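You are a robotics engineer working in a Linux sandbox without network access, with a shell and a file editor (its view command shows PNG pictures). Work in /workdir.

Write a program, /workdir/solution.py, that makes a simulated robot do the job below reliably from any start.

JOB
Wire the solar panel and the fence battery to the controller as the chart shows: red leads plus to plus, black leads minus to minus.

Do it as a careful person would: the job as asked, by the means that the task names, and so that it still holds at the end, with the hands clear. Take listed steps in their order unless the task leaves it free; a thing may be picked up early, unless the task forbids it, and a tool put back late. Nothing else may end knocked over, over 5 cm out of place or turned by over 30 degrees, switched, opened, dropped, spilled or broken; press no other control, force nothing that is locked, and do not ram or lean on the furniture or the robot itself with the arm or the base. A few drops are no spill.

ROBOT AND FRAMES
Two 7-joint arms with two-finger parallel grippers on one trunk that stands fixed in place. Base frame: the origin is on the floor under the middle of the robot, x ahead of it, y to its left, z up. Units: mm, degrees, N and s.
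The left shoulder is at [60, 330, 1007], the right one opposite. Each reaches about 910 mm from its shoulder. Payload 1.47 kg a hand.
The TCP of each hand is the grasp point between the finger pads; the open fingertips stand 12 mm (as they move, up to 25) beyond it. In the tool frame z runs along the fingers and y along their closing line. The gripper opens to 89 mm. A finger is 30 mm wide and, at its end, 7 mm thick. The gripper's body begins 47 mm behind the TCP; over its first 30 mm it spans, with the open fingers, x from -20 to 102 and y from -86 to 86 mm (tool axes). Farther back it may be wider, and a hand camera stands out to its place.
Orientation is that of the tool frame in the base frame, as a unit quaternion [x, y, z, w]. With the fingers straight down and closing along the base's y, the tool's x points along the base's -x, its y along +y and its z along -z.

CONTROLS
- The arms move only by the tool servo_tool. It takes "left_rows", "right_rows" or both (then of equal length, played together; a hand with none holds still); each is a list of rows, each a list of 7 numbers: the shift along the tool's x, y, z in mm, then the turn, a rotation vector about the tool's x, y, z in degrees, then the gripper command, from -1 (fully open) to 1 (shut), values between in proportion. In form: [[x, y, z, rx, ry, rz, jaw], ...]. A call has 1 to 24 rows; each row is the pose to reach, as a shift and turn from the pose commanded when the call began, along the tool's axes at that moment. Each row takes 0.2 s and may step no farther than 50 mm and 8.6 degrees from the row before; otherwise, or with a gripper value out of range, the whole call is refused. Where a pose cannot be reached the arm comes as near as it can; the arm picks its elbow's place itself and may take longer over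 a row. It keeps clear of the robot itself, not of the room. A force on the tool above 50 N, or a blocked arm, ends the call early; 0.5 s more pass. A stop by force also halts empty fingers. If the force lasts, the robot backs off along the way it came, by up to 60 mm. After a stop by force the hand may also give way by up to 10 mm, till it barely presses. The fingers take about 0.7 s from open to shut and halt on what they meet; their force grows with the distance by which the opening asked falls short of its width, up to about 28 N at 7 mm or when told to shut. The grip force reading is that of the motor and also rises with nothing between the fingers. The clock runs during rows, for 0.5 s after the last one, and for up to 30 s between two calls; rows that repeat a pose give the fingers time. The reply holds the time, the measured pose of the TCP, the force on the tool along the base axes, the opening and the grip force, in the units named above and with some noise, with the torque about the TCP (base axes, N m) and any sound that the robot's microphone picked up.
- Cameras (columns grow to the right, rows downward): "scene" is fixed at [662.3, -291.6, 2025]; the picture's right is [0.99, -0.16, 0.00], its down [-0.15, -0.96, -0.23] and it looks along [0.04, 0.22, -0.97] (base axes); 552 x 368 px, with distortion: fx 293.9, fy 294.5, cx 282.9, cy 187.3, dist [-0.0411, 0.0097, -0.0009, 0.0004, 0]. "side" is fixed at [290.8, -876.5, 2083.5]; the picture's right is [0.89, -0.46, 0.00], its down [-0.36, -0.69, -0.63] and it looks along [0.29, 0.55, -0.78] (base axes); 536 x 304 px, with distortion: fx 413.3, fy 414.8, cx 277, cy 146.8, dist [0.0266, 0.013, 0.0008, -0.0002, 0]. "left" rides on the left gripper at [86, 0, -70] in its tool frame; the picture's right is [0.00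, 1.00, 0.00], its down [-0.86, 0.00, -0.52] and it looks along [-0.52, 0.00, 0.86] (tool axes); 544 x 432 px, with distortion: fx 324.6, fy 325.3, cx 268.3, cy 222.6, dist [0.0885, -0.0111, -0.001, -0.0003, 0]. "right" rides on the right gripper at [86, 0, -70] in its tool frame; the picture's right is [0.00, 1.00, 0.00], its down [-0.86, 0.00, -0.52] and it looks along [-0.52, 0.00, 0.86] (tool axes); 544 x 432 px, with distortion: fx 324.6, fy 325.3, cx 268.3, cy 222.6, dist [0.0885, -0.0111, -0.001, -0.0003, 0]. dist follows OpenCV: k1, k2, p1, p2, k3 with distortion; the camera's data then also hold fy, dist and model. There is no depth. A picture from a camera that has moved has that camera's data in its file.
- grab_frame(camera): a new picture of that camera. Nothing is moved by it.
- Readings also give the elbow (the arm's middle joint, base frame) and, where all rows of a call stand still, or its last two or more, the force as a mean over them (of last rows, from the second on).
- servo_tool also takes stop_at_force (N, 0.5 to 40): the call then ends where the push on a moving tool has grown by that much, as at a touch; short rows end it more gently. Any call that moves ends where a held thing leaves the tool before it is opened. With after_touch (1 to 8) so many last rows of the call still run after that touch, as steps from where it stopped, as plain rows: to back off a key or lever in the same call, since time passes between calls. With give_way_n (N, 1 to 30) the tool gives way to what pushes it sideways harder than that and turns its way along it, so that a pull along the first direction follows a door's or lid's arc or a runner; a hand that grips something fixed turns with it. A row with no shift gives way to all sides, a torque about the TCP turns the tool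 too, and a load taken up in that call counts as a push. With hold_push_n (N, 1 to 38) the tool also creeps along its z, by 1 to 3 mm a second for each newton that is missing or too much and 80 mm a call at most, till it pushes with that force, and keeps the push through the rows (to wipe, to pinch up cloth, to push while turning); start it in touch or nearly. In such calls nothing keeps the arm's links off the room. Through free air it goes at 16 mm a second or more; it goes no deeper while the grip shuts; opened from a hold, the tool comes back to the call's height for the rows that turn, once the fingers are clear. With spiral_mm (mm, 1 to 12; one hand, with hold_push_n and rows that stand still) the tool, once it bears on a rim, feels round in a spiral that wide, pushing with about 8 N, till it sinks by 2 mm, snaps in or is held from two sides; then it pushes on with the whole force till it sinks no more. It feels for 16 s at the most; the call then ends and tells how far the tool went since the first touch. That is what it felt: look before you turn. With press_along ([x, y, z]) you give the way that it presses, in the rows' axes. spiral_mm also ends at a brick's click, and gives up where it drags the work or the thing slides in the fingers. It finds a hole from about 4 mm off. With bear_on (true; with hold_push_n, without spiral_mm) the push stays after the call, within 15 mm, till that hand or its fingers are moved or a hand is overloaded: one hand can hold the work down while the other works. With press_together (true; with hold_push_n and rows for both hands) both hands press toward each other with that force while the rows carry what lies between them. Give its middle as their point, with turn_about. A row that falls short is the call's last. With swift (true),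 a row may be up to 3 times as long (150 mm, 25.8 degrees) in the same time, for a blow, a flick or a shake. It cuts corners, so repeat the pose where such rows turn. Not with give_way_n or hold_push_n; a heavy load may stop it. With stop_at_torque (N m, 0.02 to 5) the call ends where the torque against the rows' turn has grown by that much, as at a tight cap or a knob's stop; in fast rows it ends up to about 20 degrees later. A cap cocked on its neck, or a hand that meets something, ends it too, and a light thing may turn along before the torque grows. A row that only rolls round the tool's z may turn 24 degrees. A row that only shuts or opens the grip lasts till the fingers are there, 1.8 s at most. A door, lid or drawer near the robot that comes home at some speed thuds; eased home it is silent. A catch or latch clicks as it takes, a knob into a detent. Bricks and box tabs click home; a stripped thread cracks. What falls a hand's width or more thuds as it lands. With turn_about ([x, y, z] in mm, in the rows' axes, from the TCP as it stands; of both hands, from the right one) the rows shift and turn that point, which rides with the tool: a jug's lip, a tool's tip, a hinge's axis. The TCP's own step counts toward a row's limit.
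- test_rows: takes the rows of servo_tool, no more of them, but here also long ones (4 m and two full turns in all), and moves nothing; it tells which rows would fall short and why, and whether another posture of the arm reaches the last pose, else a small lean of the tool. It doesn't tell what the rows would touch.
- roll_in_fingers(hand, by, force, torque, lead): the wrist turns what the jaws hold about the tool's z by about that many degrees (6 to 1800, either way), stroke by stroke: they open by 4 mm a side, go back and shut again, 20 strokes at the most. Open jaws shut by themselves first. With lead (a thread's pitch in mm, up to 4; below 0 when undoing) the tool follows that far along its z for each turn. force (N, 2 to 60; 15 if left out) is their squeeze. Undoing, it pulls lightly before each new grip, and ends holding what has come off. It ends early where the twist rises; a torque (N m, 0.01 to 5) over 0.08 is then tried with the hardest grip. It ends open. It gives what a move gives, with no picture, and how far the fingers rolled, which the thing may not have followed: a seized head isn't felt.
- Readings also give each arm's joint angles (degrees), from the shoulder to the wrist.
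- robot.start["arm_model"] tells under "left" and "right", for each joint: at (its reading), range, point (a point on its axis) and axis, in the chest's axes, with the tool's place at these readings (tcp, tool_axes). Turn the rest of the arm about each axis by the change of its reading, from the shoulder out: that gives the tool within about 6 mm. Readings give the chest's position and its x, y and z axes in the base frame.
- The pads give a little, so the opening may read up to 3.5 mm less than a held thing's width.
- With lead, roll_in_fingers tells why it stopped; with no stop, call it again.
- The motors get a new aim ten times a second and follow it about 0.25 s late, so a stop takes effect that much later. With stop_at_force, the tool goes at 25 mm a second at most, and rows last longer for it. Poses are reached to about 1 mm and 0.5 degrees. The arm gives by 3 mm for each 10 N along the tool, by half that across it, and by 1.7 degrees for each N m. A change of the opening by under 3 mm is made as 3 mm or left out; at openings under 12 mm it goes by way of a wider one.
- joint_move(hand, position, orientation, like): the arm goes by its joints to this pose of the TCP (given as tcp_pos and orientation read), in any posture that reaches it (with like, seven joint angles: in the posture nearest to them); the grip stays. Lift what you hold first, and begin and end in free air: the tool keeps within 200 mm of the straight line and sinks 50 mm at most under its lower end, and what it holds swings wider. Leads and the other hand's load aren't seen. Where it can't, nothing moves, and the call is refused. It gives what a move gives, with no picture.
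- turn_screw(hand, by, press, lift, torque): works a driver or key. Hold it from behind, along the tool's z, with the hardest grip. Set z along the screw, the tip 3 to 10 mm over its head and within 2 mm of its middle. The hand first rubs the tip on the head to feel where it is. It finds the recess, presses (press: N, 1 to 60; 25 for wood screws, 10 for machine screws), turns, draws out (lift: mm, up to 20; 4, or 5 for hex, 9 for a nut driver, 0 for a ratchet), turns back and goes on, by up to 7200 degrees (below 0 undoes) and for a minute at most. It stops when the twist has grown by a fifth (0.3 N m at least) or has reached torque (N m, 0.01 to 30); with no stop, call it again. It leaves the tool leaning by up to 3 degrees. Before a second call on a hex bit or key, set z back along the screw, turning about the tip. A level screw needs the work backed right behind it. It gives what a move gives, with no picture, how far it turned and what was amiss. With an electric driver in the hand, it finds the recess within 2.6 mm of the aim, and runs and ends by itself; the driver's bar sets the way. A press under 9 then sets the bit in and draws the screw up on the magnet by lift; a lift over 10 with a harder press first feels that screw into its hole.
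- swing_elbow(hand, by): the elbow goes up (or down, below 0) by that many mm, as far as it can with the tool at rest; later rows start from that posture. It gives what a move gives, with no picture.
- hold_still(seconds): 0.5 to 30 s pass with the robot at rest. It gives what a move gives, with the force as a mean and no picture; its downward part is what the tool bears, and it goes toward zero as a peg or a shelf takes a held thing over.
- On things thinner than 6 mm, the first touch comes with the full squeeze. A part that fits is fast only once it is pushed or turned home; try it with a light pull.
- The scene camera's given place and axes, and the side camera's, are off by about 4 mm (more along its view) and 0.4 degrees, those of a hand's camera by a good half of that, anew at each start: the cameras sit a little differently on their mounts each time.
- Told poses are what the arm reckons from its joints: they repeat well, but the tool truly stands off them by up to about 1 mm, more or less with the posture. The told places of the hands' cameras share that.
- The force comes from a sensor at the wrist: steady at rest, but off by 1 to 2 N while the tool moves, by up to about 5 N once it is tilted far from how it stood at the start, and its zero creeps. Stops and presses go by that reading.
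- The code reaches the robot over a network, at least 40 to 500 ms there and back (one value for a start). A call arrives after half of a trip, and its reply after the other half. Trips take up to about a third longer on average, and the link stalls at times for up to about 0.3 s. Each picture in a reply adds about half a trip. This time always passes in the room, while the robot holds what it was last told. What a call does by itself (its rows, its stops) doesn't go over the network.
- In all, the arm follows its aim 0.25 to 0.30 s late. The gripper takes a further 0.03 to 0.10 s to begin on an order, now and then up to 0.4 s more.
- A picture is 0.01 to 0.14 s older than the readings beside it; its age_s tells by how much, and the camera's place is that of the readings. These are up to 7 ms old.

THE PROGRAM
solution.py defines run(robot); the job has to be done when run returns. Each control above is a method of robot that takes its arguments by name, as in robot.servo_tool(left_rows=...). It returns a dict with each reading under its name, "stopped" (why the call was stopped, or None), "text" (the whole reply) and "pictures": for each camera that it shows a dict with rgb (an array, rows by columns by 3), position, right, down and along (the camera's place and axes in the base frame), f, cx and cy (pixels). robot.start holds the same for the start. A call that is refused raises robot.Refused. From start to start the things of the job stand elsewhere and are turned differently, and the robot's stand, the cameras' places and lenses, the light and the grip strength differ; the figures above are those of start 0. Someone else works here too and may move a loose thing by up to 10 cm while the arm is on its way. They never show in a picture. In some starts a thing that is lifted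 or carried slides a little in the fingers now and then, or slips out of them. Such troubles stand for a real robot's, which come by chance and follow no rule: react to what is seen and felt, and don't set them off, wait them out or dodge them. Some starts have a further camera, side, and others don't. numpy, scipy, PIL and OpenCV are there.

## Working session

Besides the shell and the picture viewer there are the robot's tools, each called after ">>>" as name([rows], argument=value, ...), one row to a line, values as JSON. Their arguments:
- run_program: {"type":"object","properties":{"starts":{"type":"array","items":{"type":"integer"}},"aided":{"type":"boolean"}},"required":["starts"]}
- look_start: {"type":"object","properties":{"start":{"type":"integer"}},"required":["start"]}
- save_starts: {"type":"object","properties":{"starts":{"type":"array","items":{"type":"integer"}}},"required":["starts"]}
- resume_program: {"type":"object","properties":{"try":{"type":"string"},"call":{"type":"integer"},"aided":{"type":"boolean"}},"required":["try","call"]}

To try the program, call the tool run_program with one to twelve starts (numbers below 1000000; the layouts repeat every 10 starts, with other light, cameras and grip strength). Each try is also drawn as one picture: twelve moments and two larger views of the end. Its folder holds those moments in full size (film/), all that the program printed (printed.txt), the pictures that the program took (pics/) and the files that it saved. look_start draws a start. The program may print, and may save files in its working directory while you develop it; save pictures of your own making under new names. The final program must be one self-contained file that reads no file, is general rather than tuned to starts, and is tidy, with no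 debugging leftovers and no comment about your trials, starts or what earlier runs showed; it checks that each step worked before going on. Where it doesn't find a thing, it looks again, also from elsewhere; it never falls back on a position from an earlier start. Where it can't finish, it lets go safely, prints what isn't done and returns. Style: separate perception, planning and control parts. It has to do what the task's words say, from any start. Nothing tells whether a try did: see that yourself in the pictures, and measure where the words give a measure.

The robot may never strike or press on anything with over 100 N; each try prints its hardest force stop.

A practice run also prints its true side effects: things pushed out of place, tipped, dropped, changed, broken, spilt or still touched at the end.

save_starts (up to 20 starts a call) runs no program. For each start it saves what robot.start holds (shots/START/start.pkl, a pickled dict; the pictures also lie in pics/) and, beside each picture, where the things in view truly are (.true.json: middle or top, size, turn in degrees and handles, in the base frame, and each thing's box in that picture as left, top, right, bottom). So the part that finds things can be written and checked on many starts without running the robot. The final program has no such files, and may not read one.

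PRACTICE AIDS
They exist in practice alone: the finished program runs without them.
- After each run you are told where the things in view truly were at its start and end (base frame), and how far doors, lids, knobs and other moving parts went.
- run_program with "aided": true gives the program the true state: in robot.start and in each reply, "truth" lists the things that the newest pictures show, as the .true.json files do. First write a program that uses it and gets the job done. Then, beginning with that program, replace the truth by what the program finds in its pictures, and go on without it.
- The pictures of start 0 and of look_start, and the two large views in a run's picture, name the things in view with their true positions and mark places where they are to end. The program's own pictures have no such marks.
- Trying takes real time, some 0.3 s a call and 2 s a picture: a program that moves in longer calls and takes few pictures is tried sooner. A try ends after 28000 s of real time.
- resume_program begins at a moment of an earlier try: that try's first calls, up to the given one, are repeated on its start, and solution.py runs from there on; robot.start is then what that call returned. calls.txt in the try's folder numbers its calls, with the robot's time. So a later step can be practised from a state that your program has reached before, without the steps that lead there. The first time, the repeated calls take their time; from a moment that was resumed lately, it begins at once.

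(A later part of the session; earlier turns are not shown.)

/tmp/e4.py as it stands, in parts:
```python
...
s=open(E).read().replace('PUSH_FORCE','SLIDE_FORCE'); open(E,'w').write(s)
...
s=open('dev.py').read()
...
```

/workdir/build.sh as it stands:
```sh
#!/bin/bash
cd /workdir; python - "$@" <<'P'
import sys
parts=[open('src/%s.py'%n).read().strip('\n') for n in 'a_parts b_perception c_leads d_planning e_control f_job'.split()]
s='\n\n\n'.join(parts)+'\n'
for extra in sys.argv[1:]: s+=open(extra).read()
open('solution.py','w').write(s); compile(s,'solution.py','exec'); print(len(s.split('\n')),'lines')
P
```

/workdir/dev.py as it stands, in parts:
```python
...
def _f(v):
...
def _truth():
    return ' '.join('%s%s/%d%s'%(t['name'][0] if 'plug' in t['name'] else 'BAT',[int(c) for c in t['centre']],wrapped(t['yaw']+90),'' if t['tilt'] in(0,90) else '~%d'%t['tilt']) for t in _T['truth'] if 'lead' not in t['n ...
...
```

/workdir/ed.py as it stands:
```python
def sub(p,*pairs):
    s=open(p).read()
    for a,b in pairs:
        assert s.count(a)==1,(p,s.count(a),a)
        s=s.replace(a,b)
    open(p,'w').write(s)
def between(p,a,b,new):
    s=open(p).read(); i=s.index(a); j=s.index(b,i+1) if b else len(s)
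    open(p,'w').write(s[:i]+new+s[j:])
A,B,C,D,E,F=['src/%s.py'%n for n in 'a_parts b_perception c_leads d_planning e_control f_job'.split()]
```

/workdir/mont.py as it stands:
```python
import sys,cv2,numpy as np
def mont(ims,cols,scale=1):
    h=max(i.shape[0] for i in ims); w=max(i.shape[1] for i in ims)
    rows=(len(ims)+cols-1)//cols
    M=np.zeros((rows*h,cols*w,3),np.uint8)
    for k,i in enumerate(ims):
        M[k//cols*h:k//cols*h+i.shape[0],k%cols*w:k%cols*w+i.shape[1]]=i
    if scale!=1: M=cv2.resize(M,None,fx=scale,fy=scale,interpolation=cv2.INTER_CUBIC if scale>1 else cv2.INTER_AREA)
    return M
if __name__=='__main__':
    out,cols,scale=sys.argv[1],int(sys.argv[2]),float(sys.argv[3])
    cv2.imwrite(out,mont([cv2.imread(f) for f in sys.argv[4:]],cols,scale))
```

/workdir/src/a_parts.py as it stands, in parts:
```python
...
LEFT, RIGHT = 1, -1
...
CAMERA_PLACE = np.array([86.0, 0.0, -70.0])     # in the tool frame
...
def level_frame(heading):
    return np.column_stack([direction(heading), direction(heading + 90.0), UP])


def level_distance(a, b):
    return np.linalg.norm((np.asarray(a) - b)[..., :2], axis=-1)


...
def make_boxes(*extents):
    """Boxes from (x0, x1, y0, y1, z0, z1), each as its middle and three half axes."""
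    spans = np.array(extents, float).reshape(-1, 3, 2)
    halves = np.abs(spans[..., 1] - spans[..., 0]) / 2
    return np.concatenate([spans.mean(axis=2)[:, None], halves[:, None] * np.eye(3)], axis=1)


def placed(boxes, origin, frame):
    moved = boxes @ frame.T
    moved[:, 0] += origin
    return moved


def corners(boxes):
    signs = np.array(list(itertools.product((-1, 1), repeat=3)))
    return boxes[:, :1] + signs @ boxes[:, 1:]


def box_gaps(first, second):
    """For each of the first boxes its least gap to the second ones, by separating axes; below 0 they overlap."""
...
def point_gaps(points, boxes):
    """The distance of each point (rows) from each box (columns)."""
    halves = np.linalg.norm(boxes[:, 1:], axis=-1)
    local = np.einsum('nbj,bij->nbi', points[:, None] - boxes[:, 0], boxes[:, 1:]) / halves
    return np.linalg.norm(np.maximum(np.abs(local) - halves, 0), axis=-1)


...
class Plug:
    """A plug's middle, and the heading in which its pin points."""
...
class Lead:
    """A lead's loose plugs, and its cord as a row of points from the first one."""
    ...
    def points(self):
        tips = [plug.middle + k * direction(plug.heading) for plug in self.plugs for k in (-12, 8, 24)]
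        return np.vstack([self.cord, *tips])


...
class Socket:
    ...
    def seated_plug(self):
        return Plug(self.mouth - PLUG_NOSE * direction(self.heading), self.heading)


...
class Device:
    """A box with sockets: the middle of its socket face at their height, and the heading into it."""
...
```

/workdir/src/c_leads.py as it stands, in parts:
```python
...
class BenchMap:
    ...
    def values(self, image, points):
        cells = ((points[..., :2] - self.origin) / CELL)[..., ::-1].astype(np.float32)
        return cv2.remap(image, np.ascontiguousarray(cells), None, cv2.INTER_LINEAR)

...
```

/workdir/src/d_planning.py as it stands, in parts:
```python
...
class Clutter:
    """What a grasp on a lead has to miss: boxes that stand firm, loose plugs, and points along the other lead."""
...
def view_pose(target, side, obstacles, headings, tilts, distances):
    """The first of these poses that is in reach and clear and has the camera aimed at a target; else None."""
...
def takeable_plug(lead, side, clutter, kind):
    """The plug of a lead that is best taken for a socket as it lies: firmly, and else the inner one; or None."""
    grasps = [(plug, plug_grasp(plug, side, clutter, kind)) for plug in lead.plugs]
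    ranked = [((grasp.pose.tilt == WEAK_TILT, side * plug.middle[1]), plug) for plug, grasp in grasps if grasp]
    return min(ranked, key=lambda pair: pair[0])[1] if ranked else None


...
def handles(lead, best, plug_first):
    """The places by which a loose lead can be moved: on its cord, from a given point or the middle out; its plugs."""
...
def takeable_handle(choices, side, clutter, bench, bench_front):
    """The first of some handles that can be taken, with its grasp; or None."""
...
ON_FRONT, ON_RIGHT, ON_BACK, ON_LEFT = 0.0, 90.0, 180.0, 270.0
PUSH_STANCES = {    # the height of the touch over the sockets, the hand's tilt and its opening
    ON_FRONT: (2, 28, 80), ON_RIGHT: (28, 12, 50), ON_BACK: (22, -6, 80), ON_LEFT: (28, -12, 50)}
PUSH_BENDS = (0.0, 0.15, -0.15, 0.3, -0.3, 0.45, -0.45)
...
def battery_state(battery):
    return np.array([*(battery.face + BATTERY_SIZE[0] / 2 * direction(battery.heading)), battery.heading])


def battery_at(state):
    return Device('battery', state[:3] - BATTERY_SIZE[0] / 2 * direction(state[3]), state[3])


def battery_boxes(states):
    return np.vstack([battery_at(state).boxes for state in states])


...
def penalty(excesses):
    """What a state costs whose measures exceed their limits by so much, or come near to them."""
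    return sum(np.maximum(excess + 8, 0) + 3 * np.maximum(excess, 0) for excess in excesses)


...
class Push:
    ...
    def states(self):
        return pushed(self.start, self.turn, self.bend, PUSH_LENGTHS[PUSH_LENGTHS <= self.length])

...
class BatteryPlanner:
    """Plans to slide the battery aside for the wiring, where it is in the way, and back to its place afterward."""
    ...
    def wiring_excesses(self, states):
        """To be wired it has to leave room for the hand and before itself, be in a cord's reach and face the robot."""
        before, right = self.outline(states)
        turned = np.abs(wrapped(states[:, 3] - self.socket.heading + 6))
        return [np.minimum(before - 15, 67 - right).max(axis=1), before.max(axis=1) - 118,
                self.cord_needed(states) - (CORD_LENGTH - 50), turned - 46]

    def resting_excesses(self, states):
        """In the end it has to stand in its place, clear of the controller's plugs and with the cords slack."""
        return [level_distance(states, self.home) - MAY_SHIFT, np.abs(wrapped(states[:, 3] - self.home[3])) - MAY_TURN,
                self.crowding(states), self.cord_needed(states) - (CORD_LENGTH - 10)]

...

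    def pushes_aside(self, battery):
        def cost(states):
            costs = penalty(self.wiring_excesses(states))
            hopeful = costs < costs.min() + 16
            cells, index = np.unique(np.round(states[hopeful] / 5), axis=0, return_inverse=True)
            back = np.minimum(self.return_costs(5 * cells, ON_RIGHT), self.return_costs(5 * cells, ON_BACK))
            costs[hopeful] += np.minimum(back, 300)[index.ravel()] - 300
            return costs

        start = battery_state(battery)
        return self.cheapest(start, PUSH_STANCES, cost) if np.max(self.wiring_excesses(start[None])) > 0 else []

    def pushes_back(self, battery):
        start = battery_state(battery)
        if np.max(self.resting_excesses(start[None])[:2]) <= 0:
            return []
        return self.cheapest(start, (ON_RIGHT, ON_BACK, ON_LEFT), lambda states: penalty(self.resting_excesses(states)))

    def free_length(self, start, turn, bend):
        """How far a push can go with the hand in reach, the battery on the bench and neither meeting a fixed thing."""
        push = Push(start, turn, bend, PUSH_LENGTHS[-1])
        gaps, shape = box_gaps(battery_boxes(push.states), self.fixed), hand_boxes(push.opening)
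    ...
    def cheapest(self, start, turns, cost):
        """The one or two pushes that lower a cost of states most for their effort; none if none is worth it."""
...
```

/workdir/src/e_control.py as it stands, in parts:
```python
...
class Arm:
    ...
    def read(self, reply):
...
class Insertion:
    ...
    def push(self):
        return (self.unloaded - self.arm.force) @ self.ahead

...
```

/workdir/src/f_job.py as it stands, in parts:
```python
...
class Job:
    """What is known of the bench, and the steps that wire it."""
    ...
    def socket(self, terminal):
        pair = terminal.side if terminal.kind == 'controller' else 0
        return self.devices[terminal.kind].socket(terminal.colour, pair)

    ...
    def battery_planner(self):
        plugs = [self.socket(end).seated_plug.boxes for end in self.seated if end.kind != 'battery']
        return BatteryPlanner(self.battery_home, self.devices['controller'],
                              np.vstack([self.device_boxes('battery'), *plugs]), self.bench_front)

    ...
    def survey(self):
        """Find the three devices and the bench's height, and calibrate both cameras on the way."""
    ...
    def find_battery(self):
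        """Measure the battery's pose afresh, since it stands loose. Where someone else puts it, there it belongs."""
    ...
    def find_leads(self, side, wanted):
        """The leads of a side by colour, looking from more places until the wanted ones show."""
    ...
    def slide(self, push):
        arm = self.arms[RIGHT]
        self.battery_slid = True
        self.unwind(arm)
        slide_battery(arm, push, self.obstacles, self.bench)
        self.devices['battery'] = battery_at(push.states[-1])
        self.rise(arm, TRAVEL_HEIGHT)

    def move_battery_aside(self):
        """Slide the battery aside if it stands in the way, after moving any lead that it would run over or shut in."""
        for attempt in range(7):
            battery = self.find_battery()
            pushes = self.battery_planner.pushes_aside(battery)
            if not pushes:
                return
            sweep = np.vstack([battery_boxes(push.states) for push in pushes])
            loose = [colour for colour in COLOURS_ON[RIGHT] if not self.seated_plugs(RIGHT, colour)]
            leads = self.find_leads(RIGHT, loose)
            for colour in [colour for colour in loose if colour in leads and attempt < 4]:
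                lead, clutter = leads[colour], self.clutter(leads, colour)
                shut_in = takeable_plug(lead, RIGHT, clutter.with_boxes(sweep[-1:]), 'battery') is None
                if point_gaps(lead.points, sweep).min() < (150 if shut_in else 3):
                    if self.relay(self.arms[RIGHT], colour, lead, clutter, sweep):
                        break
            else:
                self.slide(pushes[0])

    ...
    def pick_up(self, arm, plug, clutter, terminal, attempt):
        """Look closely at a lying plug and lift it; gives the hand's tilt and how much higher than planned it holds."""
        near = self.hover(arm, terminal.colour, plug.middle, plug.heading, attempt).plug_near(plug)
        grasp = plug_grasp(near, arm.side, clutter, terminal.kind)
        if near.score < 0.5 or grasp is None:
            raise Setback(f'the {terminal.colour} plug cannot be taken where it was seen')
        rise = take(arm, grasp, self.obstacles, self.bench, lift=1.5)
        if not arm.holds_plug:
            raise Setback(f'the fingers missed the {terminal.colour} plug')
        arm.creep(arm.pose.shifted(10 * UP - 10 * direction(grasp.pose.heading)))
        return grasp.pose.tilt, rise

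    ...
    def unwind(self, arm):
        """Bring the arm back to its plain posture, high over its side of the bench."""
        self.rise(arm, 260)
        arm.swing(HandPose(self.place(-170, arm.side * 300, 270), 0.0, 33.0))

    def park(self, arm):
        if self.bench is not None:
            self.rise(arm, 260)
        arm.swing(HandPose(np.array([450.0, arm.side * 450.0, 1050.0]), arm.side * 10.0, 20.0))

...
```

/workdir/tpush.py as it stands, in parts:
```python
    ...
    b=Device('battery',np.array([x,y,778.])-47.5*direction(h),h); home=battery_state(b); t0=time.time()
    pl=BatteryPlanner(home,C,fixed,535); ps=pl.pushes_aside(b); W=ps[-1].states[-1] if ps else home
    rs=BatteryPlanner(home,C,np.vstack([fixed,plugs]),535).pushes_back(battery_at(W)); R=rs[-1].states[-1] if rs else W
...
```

View /workdir/view/a.png

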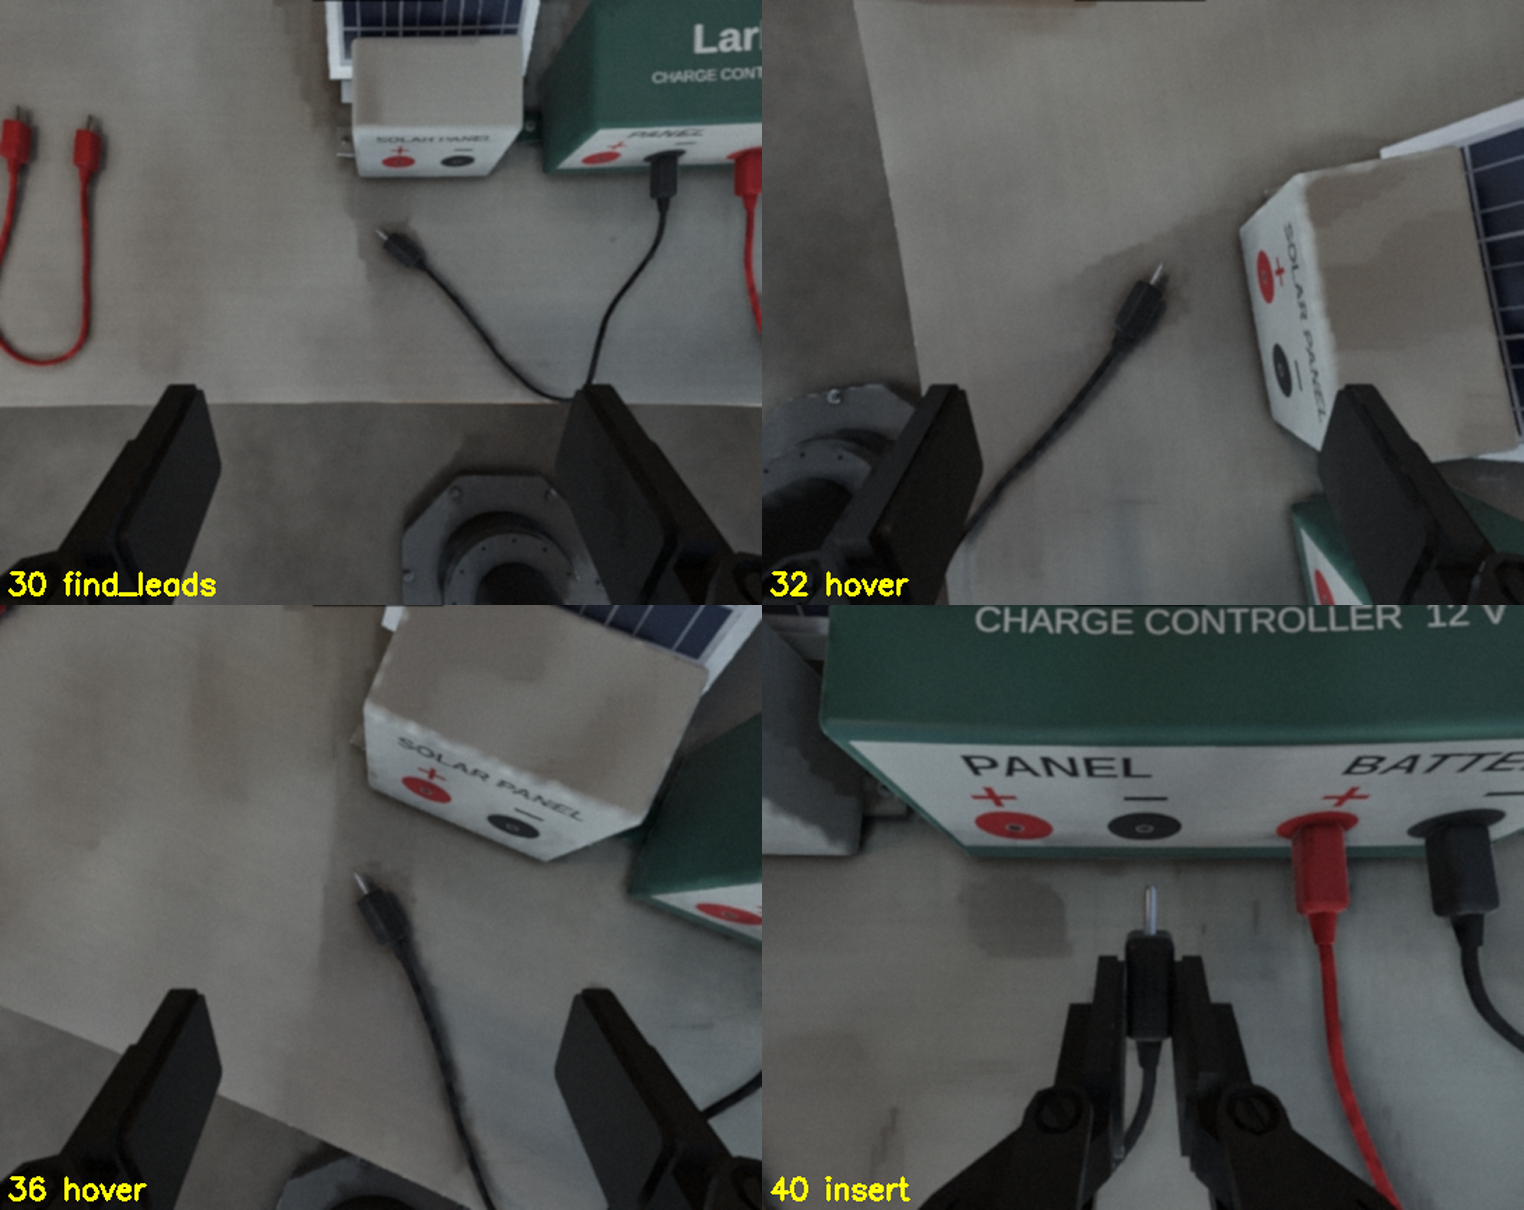

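```bash
cd /workdir && python tpush.py > /tmp/before.txt; python - <<'P'
exec(open('ed.py').read())
sub(D,
('''    def pushes_aside(self, battery):
        def cost(states):''','''    def pushes_aside(self, battery, slack):
        """The pushes that make room for the wiring; none if the battery is in the way by no more than slack."""
        def cost(states):'''),
('''self.wiring_excesses(start[None])) > 0 else []''','''self.wiring_excesses(start[None])) > slack else []'''),
('''    def pushes_back(self, battery):
        start = battery_state(battery)
        if np.max(self.resting_excesses(start[None])[:2]) <= 0:
            return []
        return self.cheapest(start, (ON_RIGHT, ON_BACK, ON_LEFT), lambda states: penalty(self.resting_excesses(states)))
''','''    def pushes_back(self, battery):
        """The pushes that bring the battery back to its place; none if it is there."""
        def cost(states):
            return 2 * penalty(self.resting_excesses(states))

        start = battery_state(battery)
        astray = np.max(self.resting_excesses(start[None])[:2]) > 0
        return self.cheapest(start, (ON_RIGHT, ON_BACK, ON_LEFT), cost) if astray else []
'''))
sub(F,
('''            pushes = self.battery_planner.pushes_aside(battery)
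''','''            begun = any(end.side == RIGHT for end in self.seated)
            pushes = self.battery_planner.pushes_aside(battery, slack=8 if begun else 0)
'''),
("f'the fingers missed the {terminal.colour} plug'","f'the fingers have no square hold on the {terminal.colour} plug'"))
P
sed -i 's/pl.pushes_aside(b)/pl.pushes_aside(b,0)/' tpush.py; python tpush.py > /tmp/after.txt; cat /tmp/before.txt; echo; cat /tmp/after.txt
```

```text
0 [(270, 0.0, 100)] [ 692. -197.   22.] wf [-13. -36. -39. -18.] | [(90, 0.3, 70)] [ 654. -138.   43.] d 34 t 21 crowd -5 cord 256/255 2.7s
1 [] [ 750. -187.  -11.] wf [ -27. -106. -110.  -41.] | [] [ 750. -187.  -11.] d 0 t 0 crowd -53 cord 185/185 0.0s
2 [(270, 0.0, 120)] [ 666. -200.   20.] wf [-11. -13. -31. -20.] | [(90, 0.15, 100)] [ 620. -112.   35.] d 25 t 15 crowd -12 cord 264/271 3.3s
3 [] [ 706. -191.  -31.] wf [ -18.  -43. -137.  -21.] | [] [ 706. -191.  -31.] d 0 t 0 crowd -50 cord 158/158 0.0s
4 [(270, -0.15, 170)] [ 686. -220.   10.] wf [-35. -42. -32. -30.] | [(90, 0.3, 140)] [ 614. -103.   52.] d 39 t 16 crowd -13 cord 263/303 2.3s
5 [(0, -0.3, 40)] [ 682. -172.  -38.] wf [  -0.  -15. -157.  -14.] | [] [ 682. -172.  -38.] d 40 t -12 crowd -31 cord 138/138 3.0s
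6 [] [ 775. -178.   -1.] wf [ -42. -143.  -99.  -41.] | [] [ 775. -178.   -1.] d 0 t 0 crowd -51 cord 196/196 0.0s
7 [] [ 776. -166.    0.] wf [ -42. -146. -109.  -40.] | [] [ 776. -166.    0.] d 0 t 0 crowd -39 cord 186/186 0.0s
8 [] [ 700. -172.  -27.] wf [  -3.  -40. -146.  -25.] | [] [ 700. -172.  -27.] d 0 t 0 crowd -31 cord 149/149 0.0s
9 [] [ 772. -162.    0.] wf [ -38. -142. -114.  -40.] | [] [ 772. -162.    0.] d 0 t 0 crowd -35 cord 181/181 0.0s
10 [] [611. -41. -30.] wf [103.  51.   4. -22.] | [] [611. -41. -30.] d 0 t 0 crowd 47 cord 299/299 0.6s
11 [(0, -0.45, 40)] [ 658. -235.   12.] wf [-49. -13.  -7. -28.] | [] [ 658. -235.   12.] d 40 t -18 crowd -100 cord 288/288 5.3s
12 [] [ 841. -200.  -10.] wf [-108. -198.  -73.  -42.] | [] [ 841. -200.  -10.] d 0 t 0 crowd -66 cord 222/222 0.0s
13 [] [ 761. -291.  -35.] wf [-99. -96. -50. -17.] | [] [ 761. -291.  -35.] d 0 t 0 crowd -150 cord 245/245 0.0s
14 [(0, -0.45, 60), (0, 0.3, 70)] [ 679. -204.  -44.] wf [ -14.   -9. -138.   -8.] | [(180, 0.0, 100)] [ 607. -135.  -44.] d 34 t -6 crowd -8 cord 157/166 0.9s
15 [(270, 0.0, 60)] [ 632. -190.    0.] wf [-12.  -0. -51. -40.] | [(90, -0.45, 30)] [ 635. -160.  -14.] d 30 t -14 crowd -28 cord 244/199 3.4s
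16 [(270, 0.15, 120), (270, 0.0, 40)] [ 666. -213.   23.] wf [-22.  -9. -15. -17.] | [(90, 0.0, 180)] [596. -47.  23.] d 29 t 18 crowd -3 cord 280/324 2.8s
17 [(0, -0.45, 30)] [ 730. -250.   12.] wf [-67. -85.  -7. -28.] | [] [ 730. -250.   12.] d 30 t -14 crowd -115 cord 288/288 7.2s
18 [(0, 0.3, 30)] [ 641. -203.   -1.] wf [-25.  -9. -47. -41.] | [] [ 641. -203.   -1.] d 30 t 9 crowd -76 cord 248/248 6.7s
19 [(270, -0.45, 20), (270, 0.3, 30)] [ 707. -172.   35.] wf [  1. -41. -47.  -5.] | [] [ 707. -172.   35.] d 50 t 0 crowd -31 cord 248/248 4.6s

0 [(270, 0.0, 100)] [ 692. -197.   22.] wf [-13. -36. -39. -18.] | [(90, 0.3, 70)] [ 654. -138.   43.] d 34 t 21 crowd -5 cord 256/255 3.4s
1 [] [ 750. -187.  -11.] wf [ -27. -106. -110.  -41.] | [] [ 750. -187.  -11.] d 0 t 0 crowd -53 cord 185/185 0.0s
2 [(270, 0.0, 120)] [ 666. -200.   20.] wf [-11. -13. -31. -20.] | [(90, 0.15, 100)] [ 620. -112.   35.] d 25 t 15 crowd -12 cord 264/271 4.7s
3 [] [ 706. -191.  -31.] wf [ -18.  -43. -137.  -21.] | [] [ 706. -191.  -31.] d 0 t 0 crowd -50 cord 158/158 0.0s
4 [(270, -0.15, 170)] [ 686. -220.   10.] wf [-35. -42. -32. -30.] | [(90, 0.3, 140)] [ 614. -103.   52.] d 39 t 16 crowd -13 cord 263/303 2.8s
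5 [(0, -0.3, 40)] [ 682. -172.  -38.] wf [  -0.  -15. -157.  -14.] | [] [ 682. -172.  -38.] d 40 t -12 crowd -31 cord 138/138 4.0s
6 [] [ 775. -178.   -1.] wf [ -42. -143.  -99.  -41.] | [] [ 775. -178.   -1.] d 0 t 0 crowd -51 cord 196/196 0.0s
7 [] [ 776. -166.    0.] wf [ -42. -146. -109.  -40.] | [] [ 776. -166.    0.] d 0 t 0 crowd -39 cord 186/186 0.0s
8 [] [ 700. -172.  -27.] wf [  -3.  -40. -146.  -25.] | [] [ 700. -172.  -27.] d 0 t 0 crowd -31 cord 149/149 0.0s
9 [] [ 772. -162.    0.] wf [ -38. -142. -114.  -40.] | [] [ 772. -162.    0.] d 0 t 0 crowd -35 cord 181/181 0.0s
10 [] [611. -41. -30.] wf [103.  51.   4. -22.] | [] [611. -41. -30.] d 0 t 0 crowd 47 cord 299/299 0.7s
11 [(0, -0.45, 40)] [ 658. -235.   12.] wf [-49. -13.  -7. -28.] | [] [ 658. -235.   12.] d 40 t -18 crowd -100 cord 288/288 7.0s
12 [] [ 841. -200.  -10.] wf [-108. -198.  -73.  -42.] | [] [ 841. -200.  -10.] d 0 t 0 crowd -66 cord 222/222 0.0s
13 [] [ 761. -291.  -35.] wf [-99. -96. -50. -17.] | [] [ 761. -291.  -35.] d 0 t 0 crowd -150 cord 245/245 0.0s
14 [(0, -0.45, 60), (0, 0.3, 70)] [ 679. -204.  -44.] wf [ -14.   -9. -138.   -8.] | [(180, 0.0, 100)] [ 607. -135.  -44.] d 34 t -6 crowd -8 cord 157/166 1.3s
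15 [(270, 0.0, 60)] [ 632. -190.    0.] wf [-12.  -0. -51. -40.] | [(90, 0.0, 30)] [ 632. -160.    0.] d 30 t 0 crowd -34 cord 244/222 4.8s
16 [(270, 0.15, 120), (270, 0.0, 40)] [ 666. -213.   23.] wf [-22.  -9. -15. -17.] | [(90, 0.15, 70), (90, -0.15, 70)] [600. -89.  23.] d 37 t 18 crowd -9 cord 280/286 3.5s
17 [(0, -0.45, 30)] [ 730. -250.   12.] wf [-67. -85.  -7. -28.] | [] [ 730. -250.   12.] d 30 t -14 crowd -115 cord 288/288 7.9s
18 [(0, 0.3, 30)] [ 641. -203.   -1.] wf [-25.  -9. -47. -41.] | [] [ 641. -203.   -1.] d 30 t 9 crowd -76 cord 248/248 7.7s
19 [(270, -0.45, 20), (270, 0.3, 30)] [ 707. -172.   35.] wf [  1. -41. -47.  -5.] | [] [ 707. -172.   35.] d 50 t 0 crowd -31 cord 248/248 5.4s
```

```bash
cd /workdir && nproc && cat layouts.py | head -60 && cat > tpush2.py <<'P'
import time,sys,os,pickle
os.environ['OMP_NUM_THREADS']='1'; os.environ['OPENBLAS_NUM_THREADS']='1'
for f in 'a_parts b_perception c_leads d_planning'.split(): exec(open('src/%s.py'%f).read())
from multiprocessing import Pool
C=Device('controller',np.array([700,40,778.]),0);P=Device('panel',np.array([700,243,778.]),0); fixed=np.vstack([C.boxes,P.boxes])
plugs=np.vstack([C.socket(c,RIGHT).seated_plug.boxes for c in ('red','black')])
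rng=np.random.default_rng(1); B=[]
while len(B)<int(sys.argv[1]):
    x,y,h=rng.uniform(600,790),rng.uniform(-215,-30),rng.uniform(-38,38)
    b=battery_at(np.array([x,y,778,h]))
    if box_gaps(b.boxes,fixed).min()>8 and corners(b.boxes)[...,0].min()>528: B.append((round(x),round(y),round(h)))
f=lambda ps:[(int(p.turn),float(p.bend),int(p.length)) for p in ps]
def one(a):
    x,y,h=a; home=np.array([x,y,778.,h]); t0=time.time()
    pl=BatteryPlanner(home,C,fixed,535); W=home; ps=[]
    for _ in range(4):
        p=pl.pushes_aside(battery_at(W),0)
        if not p: break
        ps.append(p[0]); W=p[0].states[-1]
    pb=BatteryPlanner(home,C,np.vstack([fixed,plugs]),535); R=W; rs=[]
    for _ in range(4):
        p=pb.pushes_back(battery_at(R))
        if not p: break
        rs.append(p[0]); R=p[0].states[-1]
    return a,f(ps),W,np.ravel(pl.wiring_excesses(W[None])),f(rs),R,np.ravel(pl.resting_excesses(R[None])),time.time()-t0
if __name__=='__main__':
    with Pool(os.cpu_count()) as p: out=p.map(one,B,1)
    pickle.dump(out,open('/tmp/push.pkl','wb')); bad=0
    for a,ps,W,we,rs,R,re,t in sorted(out,key=lambda o:o[0][2]):
        if we.max()>4 or re[:2].max()>1.5 or re[2:].max()>4:
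            bad+=1; print(a,ps,W[[0,1,3]].round(),we.round(),'|',rs,R[[0,1,3]].round(),re.round(),'%.0fs'%t)
    print(bad,'bad of',len(out),'; no push',sum(not o[1] for o in out),'; max time',max(o[-1] for o in out))
P
time python tpush2.py 120
```

```text
2
import json,glob,pickle
exec(open('src/a_parts.py').read())
def truth(k):
    out={}
    for f in sum([glob.glob('shots/%d/pics/*.true.json'%(k+10*j)) for j in range(4)],[]):
        for t in json.load(open(f))['things']:
            out[(t['name'],tuple(np.round(np.array(t['centre'])/25)))]=t
    res=[]
    for t in out.values():
        if not any(t['name']==r['name'] and np.linalg.norm(np.array(t['centre'])-r['centre'])<20 for r in res): res.append(t)
    return res
class Canvas:
    def __init__(s,sc=0.6):
        s.sc=sc; s.im=np.full((int(560*sc),int(1250*sc),3),255,np.uint8); s.line([[520,-560],[520,650]],(180,180,180))
    def px(s,P): 
        P=np.array(P,float); return np.stack([(660-P[...,1])*s.sc,(1000-P[...,0])*s.sc],-1).round().astype(np.int32)
    def line(s,P,c,t=1,closed=False): cv2.polylines(s.im,[s.px(P)],closed,c,t,cv2.LINE_AA)
    def boxes(s,B,c,t=1):
        for o in corners(B): cv2.polylines(s.im,[cv2.convexHull(s.px(o))],True,c,t,cv2.LINE_AA)
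    def text(s,t): cv2.putText(s.im,t,(5,20),0,0.6,(0,0,0),1,cv2.LINE_AA)
if __name__=='__main__':
    from mont import mont
    ims=[]
    for k in range(10):
        c=Canvas(); c.text(str(k))
        for d in (Device('controller',np.array([700,40,778.]),0),Device('panel',np.array([700,243,778.]),0)): c.boxes(d.boxes,(0,120,0))
        for t in truth(k):
            col=(0,0,255) if 'red' in t['name'] else (0,0,0)
            if 'batt' in t['name']:
                h=t['yaw']+90; c.boxes(Device('battery',np.array([*t['centre'][:2],778])-47.5*direction(h),h).boxes,(0,150,200),2)
            elif 'plug' in t['name']: c.boxes(Plug(np.array(t['centre']),t['yaw']+90).boxes,col)
            else: c.line(t['corners'],col,1,True)
        ims.append(c.im)
    cv2.imwrite('view/a.png',mont(ims,2))
(609, -39, -22) [(0, 0.45, 20), (90, 0.45, 10), (0, 0.45, 10)] [640. -36.  -4.] [ 92.  -4.  31. -44.] | [] [640. -36.  -4.] [-15.  -9.  50.  -9.] 5s
(641, -150, -9) [(0, -0.45, 40), (0, 0.0, 20)] [ 697. -171.  -27.] [  -2.  -37. -144.  -25.] | [] [ 697. -171.  -27.] [  14.   -9.  -31. -184.] 7s
2 bad of 120 ; no push 38 ; max time 16.242918014526367
real	4m58.343s
user	7m34.456s
sys	1m35.404s
```

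```bash
cd /workdir && cat > tlead.py <<'P'
import time,sys,os,pickle
os.environ['OMP_NUM_THREADS']='1'; os.environ['OPENBLAS_NUM_THREADS']='1'
for f in 'a_parts b_perception c_leads d_planning'.split(): exec(open('src/%s.py'%f).read())
from multiprocessing import Pool
C=Device('controller',np.array([700,40,778.]),0);P=Device('panel',np.array([700,243,778.]),0); fixed=np.vstack([C.boxes,P.boxes])
def ulead(x,y,h):
    s=np.arange(0,345.1,7.5); pts=[]
    for t in s:
        if t<130: p=(-27-t,27)
        elif t<215: a=(t-130)/27; p=(-157-27*np.sin(a),27*np.cos(a))
        else: p=(-157+(t-215),-27)
        pts.append((p[0]+107,p[1],0))
    R=level_frame(h); o=np.array([x,y,742.3])
    return Lead([Plug(o+R@(107,k*27,4.7),h,1) for k in (1,-1)],np.array(pts)@R.T+o,2), placed(make_boxes((-80,134,-35,35,0,14)),o,R)
def sample(rng,side):
    while True:
        x,y,h=rng.uniform(600,790),rng.uniform(-215,-50),rng.uniform(-38,38)
        b=battery_at(np.array([x,y,778,h]))
        if box_gaps(b.boxes,fixed).min()>8 and corners(b.boxes)[...,0].min()>528: break
    boxes=np.vstack([fixed,b.boxes]); leads=[]; occ=boxes
    while len(leads)<2:
        a=(rng.uniform(535,815),rng.uniform(-520,-120) if side<0 else rng.uniform(200,610),rng.uniform(-38,38))
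        l,bx=ulead(*a)
        if box_gaps(bx,occ).min()>2 and np.abs(l.points[:,1]).max()<(555 if side<0 else 645) and l.points[:,0].max()<945:
            leads.append((tuple(round(v) for v in a),l)); occ=np.vstack([occ,bx])
    return (round(x),round(y),round(h)),boxes,leads
def seen(pose,pt,boxes):
    R=pose.frame; pos=pose.tcp+R@CAMERA_PLACE; ax=np.array([[0,1,0],[-0.857,0,-0.515],[-0.515,0,0.857]])@R.T
    l=ax@(pt-pos); u,v=l[0]/l[2]*325+268,l[1]/l[2]*325+222
    return 15<u<529 and 12<v<280 and point_gaps(np.linspace(pt,pos,60)[1:],boxes).min()>1
def one(seed):
    rng=np.random.default_rng(seed); side=1 if seed%2 else -1
    bat,boxes,leads=sample(rng,side); out=[]
    spots=[(-100,390),(40,390),(-110,200),(-130,520),(130,300),(-120,40)]
    poses=[view_pose(np.array([700+x,40+side*y,740.]),side,boxes,(0,-side*25,side*25),(33,42),(380,320)) for x,y in spots]
    for k,(a,l) in enumerate(leads):
        cl=Clutter(boxes,[p for _,m in leads for p in m.plugs],leads[1-k][1].points)
        p=takeable_plug(l,side,cl,'controller'); hd=takeable_handle(handles(l,None,False),side,cl,740,535)
        vis=[i for i,q in enumerate(poses) if q is not None and all(seen(q,pl.middle,boxes) for pl in l.plugs)]
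        part=[i for i,q in enumerate(poses) if q is not None and any(seen(q,pl.middle,boxes) for pl in l.plugs)]
        hov=p is None or view_pose(p.middle,side,boxes,(p.heading,0,-side*40),(33,45,55),(245,300,360)) is not None
        out.append((seed,side,bat,a,p is not None,hd is not None,vis,part,hov))
    return out
if __name__=='__main__':
    with Pool(2) as p: out=sum(p.map(one,range(int(sys.argv[1])),4),[])
    n=len(out); print(n,'plug',sum(o[4] for o in out),'handle',sum(o[5] for o in out),'vis',sum(bool(o[6]) for o in out))
    for o in out:
        if not(o[4] or o[5]) or not o[6] or not o[8]: print(o)
P
time python tlead.py 400
```

```text
800 plug 781 handle 800 vis 800
real	0m7.402s
user	0m12.983s
sys	0m0.167s
```

```bash
cd /workdir && cat > /tmp/one.py <<'P'
import sys
args=sys.argv[1:]; sys.argv=['x','0']
exec(open('tpush2.py').read().split("if __name__")[0])
for a in args:
    a=tuple(map(int,a.split(',')))
    home=np.array([a[0],a[1],778.,a[2]]); pl=BatteryPlanner(home,C,fixed,535)
    print(a,'start excess',np.ravel(pl.wiring_excesses(home[None])).round(),{t:[int(pl.free_length(home,t,b)) for b in PUSH_BENDS] for t in PUSH_STANCES})
    a,ps,W,we,rs,R,re,t=one(a)
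    print('   ',ps,W[[0,1,3]].round(),we.round(),'|',rs,R[[0,1,3]].round(),re.round(),'%.0fs'%t)
P
python /tmp/one.py 641,-150,-9 680,-130,35 609,-39,-22 610,-40,-30
```

```text
(641, -150, -9) start excess [  34.    1. -100.  -43.] {0.0: [10, 20, 10, 30, 10, 20, 60], 90.0: [0, 0, 0, 0, 0, 0, 10], 180.0: [0, 0, 0, 0, 0, 0, 0], 270.0: [0, 0, 0, 0, 0, 0, 0]}
    [(0, -0.45, 40), (0, 0.0, 20)] [ 697. -171.  -27.] [  -2.  -37. -144.  -25.] | [] [ 697. -171.  -27.] [  14.   -9.  -31. -184.] 7s
(680, -130, 35) start excess [ 35. -15. -75.  -5.] {0.0: [0, 0, 0, 0, 0, 0, 0], 90.0: [0, 0, 0, 0, 0, 0, 0], 180.0: [0, 0, 0, 0, 0, 0, 0], 270.0: [180, 180, 0, 150, 0, 100, 0]}
    [(270, 0.0, 40), (270, 0.45, 10)] [ 709. -171.   40.] [ -0. -41. -42.  -0.] | [] [ 709. -171.   40.] [  4. -22. -30. -82.] 5s
(609, -39, -22) start excess [105.  47.   6. -30.] {0.0: [10, 10, 10, 10, 10, 20, 0], 90.0: [30, 180, 20, 180, 10, 130, 10], 180.0: [0, 0, 0, 0, 0, 0, 0], 270.0: [0, 0, 0, 0, 0, 0, 0]}
    [(0, 0.45, 20), (90, 0.45, 10), (0, 0.45, 10)] [640. -36.  -4.] [ 92.  -4.  31. -44.] | [] [640. -36.  -4.] [-15.  -9.  50.  -9.] 5s
(610, -40, -30) start excess [105.  52.   3. -22.] {0.0: [0, 0, 0, 0, 0, 0, 0], 90.0: [0, 10, 0, 20, 0, 100, 0], 180.0: [0, 0, 0, 0, 0, 0, 0], 270.0: [0, 0, 0, 0, 0, 0, 0]}
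    [] [610. -40. -30.] [105.  52.   3. -22.] | [] [610. -40. -30.] [-46. -27.  46. -37.] 1s
```

```bash
cd /workdir && cat > x8.py <<'P'


# ---- practice prelude: slide the battery to a new pose, then do the job from there ----
_carry=Job.carry_out
def _prelude(s):
    for arm in s.arms.values(): s.park(arm)
    s.survey()
    seed=int(np.asarray(s.arms[RIGHT].robot.start['pictures']['scene']['rgb'],np.int64).sum()); rng=np.random.default_rng(seed)
    b=s.find_battery(); first=battery_state(b); leads=s.find_leads(RIGHT,['red','black'])
    pts=np.vstack([l.points for l in leads.values()]); pl=s.battery_planner
    for _ in range(4000):
        goal=np.array([rng.uniform(600,720),rng.uniform(-215,-45),first[2],rng.uniform(-38,38)]); g=battery_at(goal)
        if box_gaps(g.boxes,pl.fixed).min()<10 or corners(g.boxes)[...,0].min()<530 or np.max(pl.wiring_excesses(goal[None]))<3: continue
        if level_distance(goal,first)+2*abs(goal[3]-first[3])<60: continue
        cost=lambda st: 3*level_distance(st,goal)+5*np.abs(st[:,3]-goal[3])
        ps=pl.cheapest(first,PUSH_STANCES,cost)
        if ps and cost(ps[-1].states[-1:])[0]<50 and point_gaps(pts,np.vstack([battery_boxes(p.states) for p in ps])).min()>8: break
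    print('PRELUDE goal',goal[[0,1,3]].round(),_f(ps))
    for _ in range(3):
        if not ps: break
        s.slide(ps[0]); s.unwind(s.arms[RIGHT]); b=s.find_battery(); ps=pl.cheapest(battery_state(b),PUSH_STANCES,cost) if cost(battery_state(b)[None])[0]>70 else []
    print('PRELUDE end at call',_T['n'],_truth().split('BAT')[-1])
    s.battery_home=None; s.battery_slid=False; s.devices={}
    _carry(s)
    s.unwind(s.arms[RIGHT]); h=s.battery_home; e=battery_state(s.find_battery())
    print('BATTERY home',h[[0,1,3]].round(),'end',e[[0,1,3]].round(),'d %.0f turn %.0f'%(level_distance(h,e),e[3]-h[3]))
Job.carry_out=_prelude
P
./build.sh dev.py x8.py
```

```text
1877 lines
```

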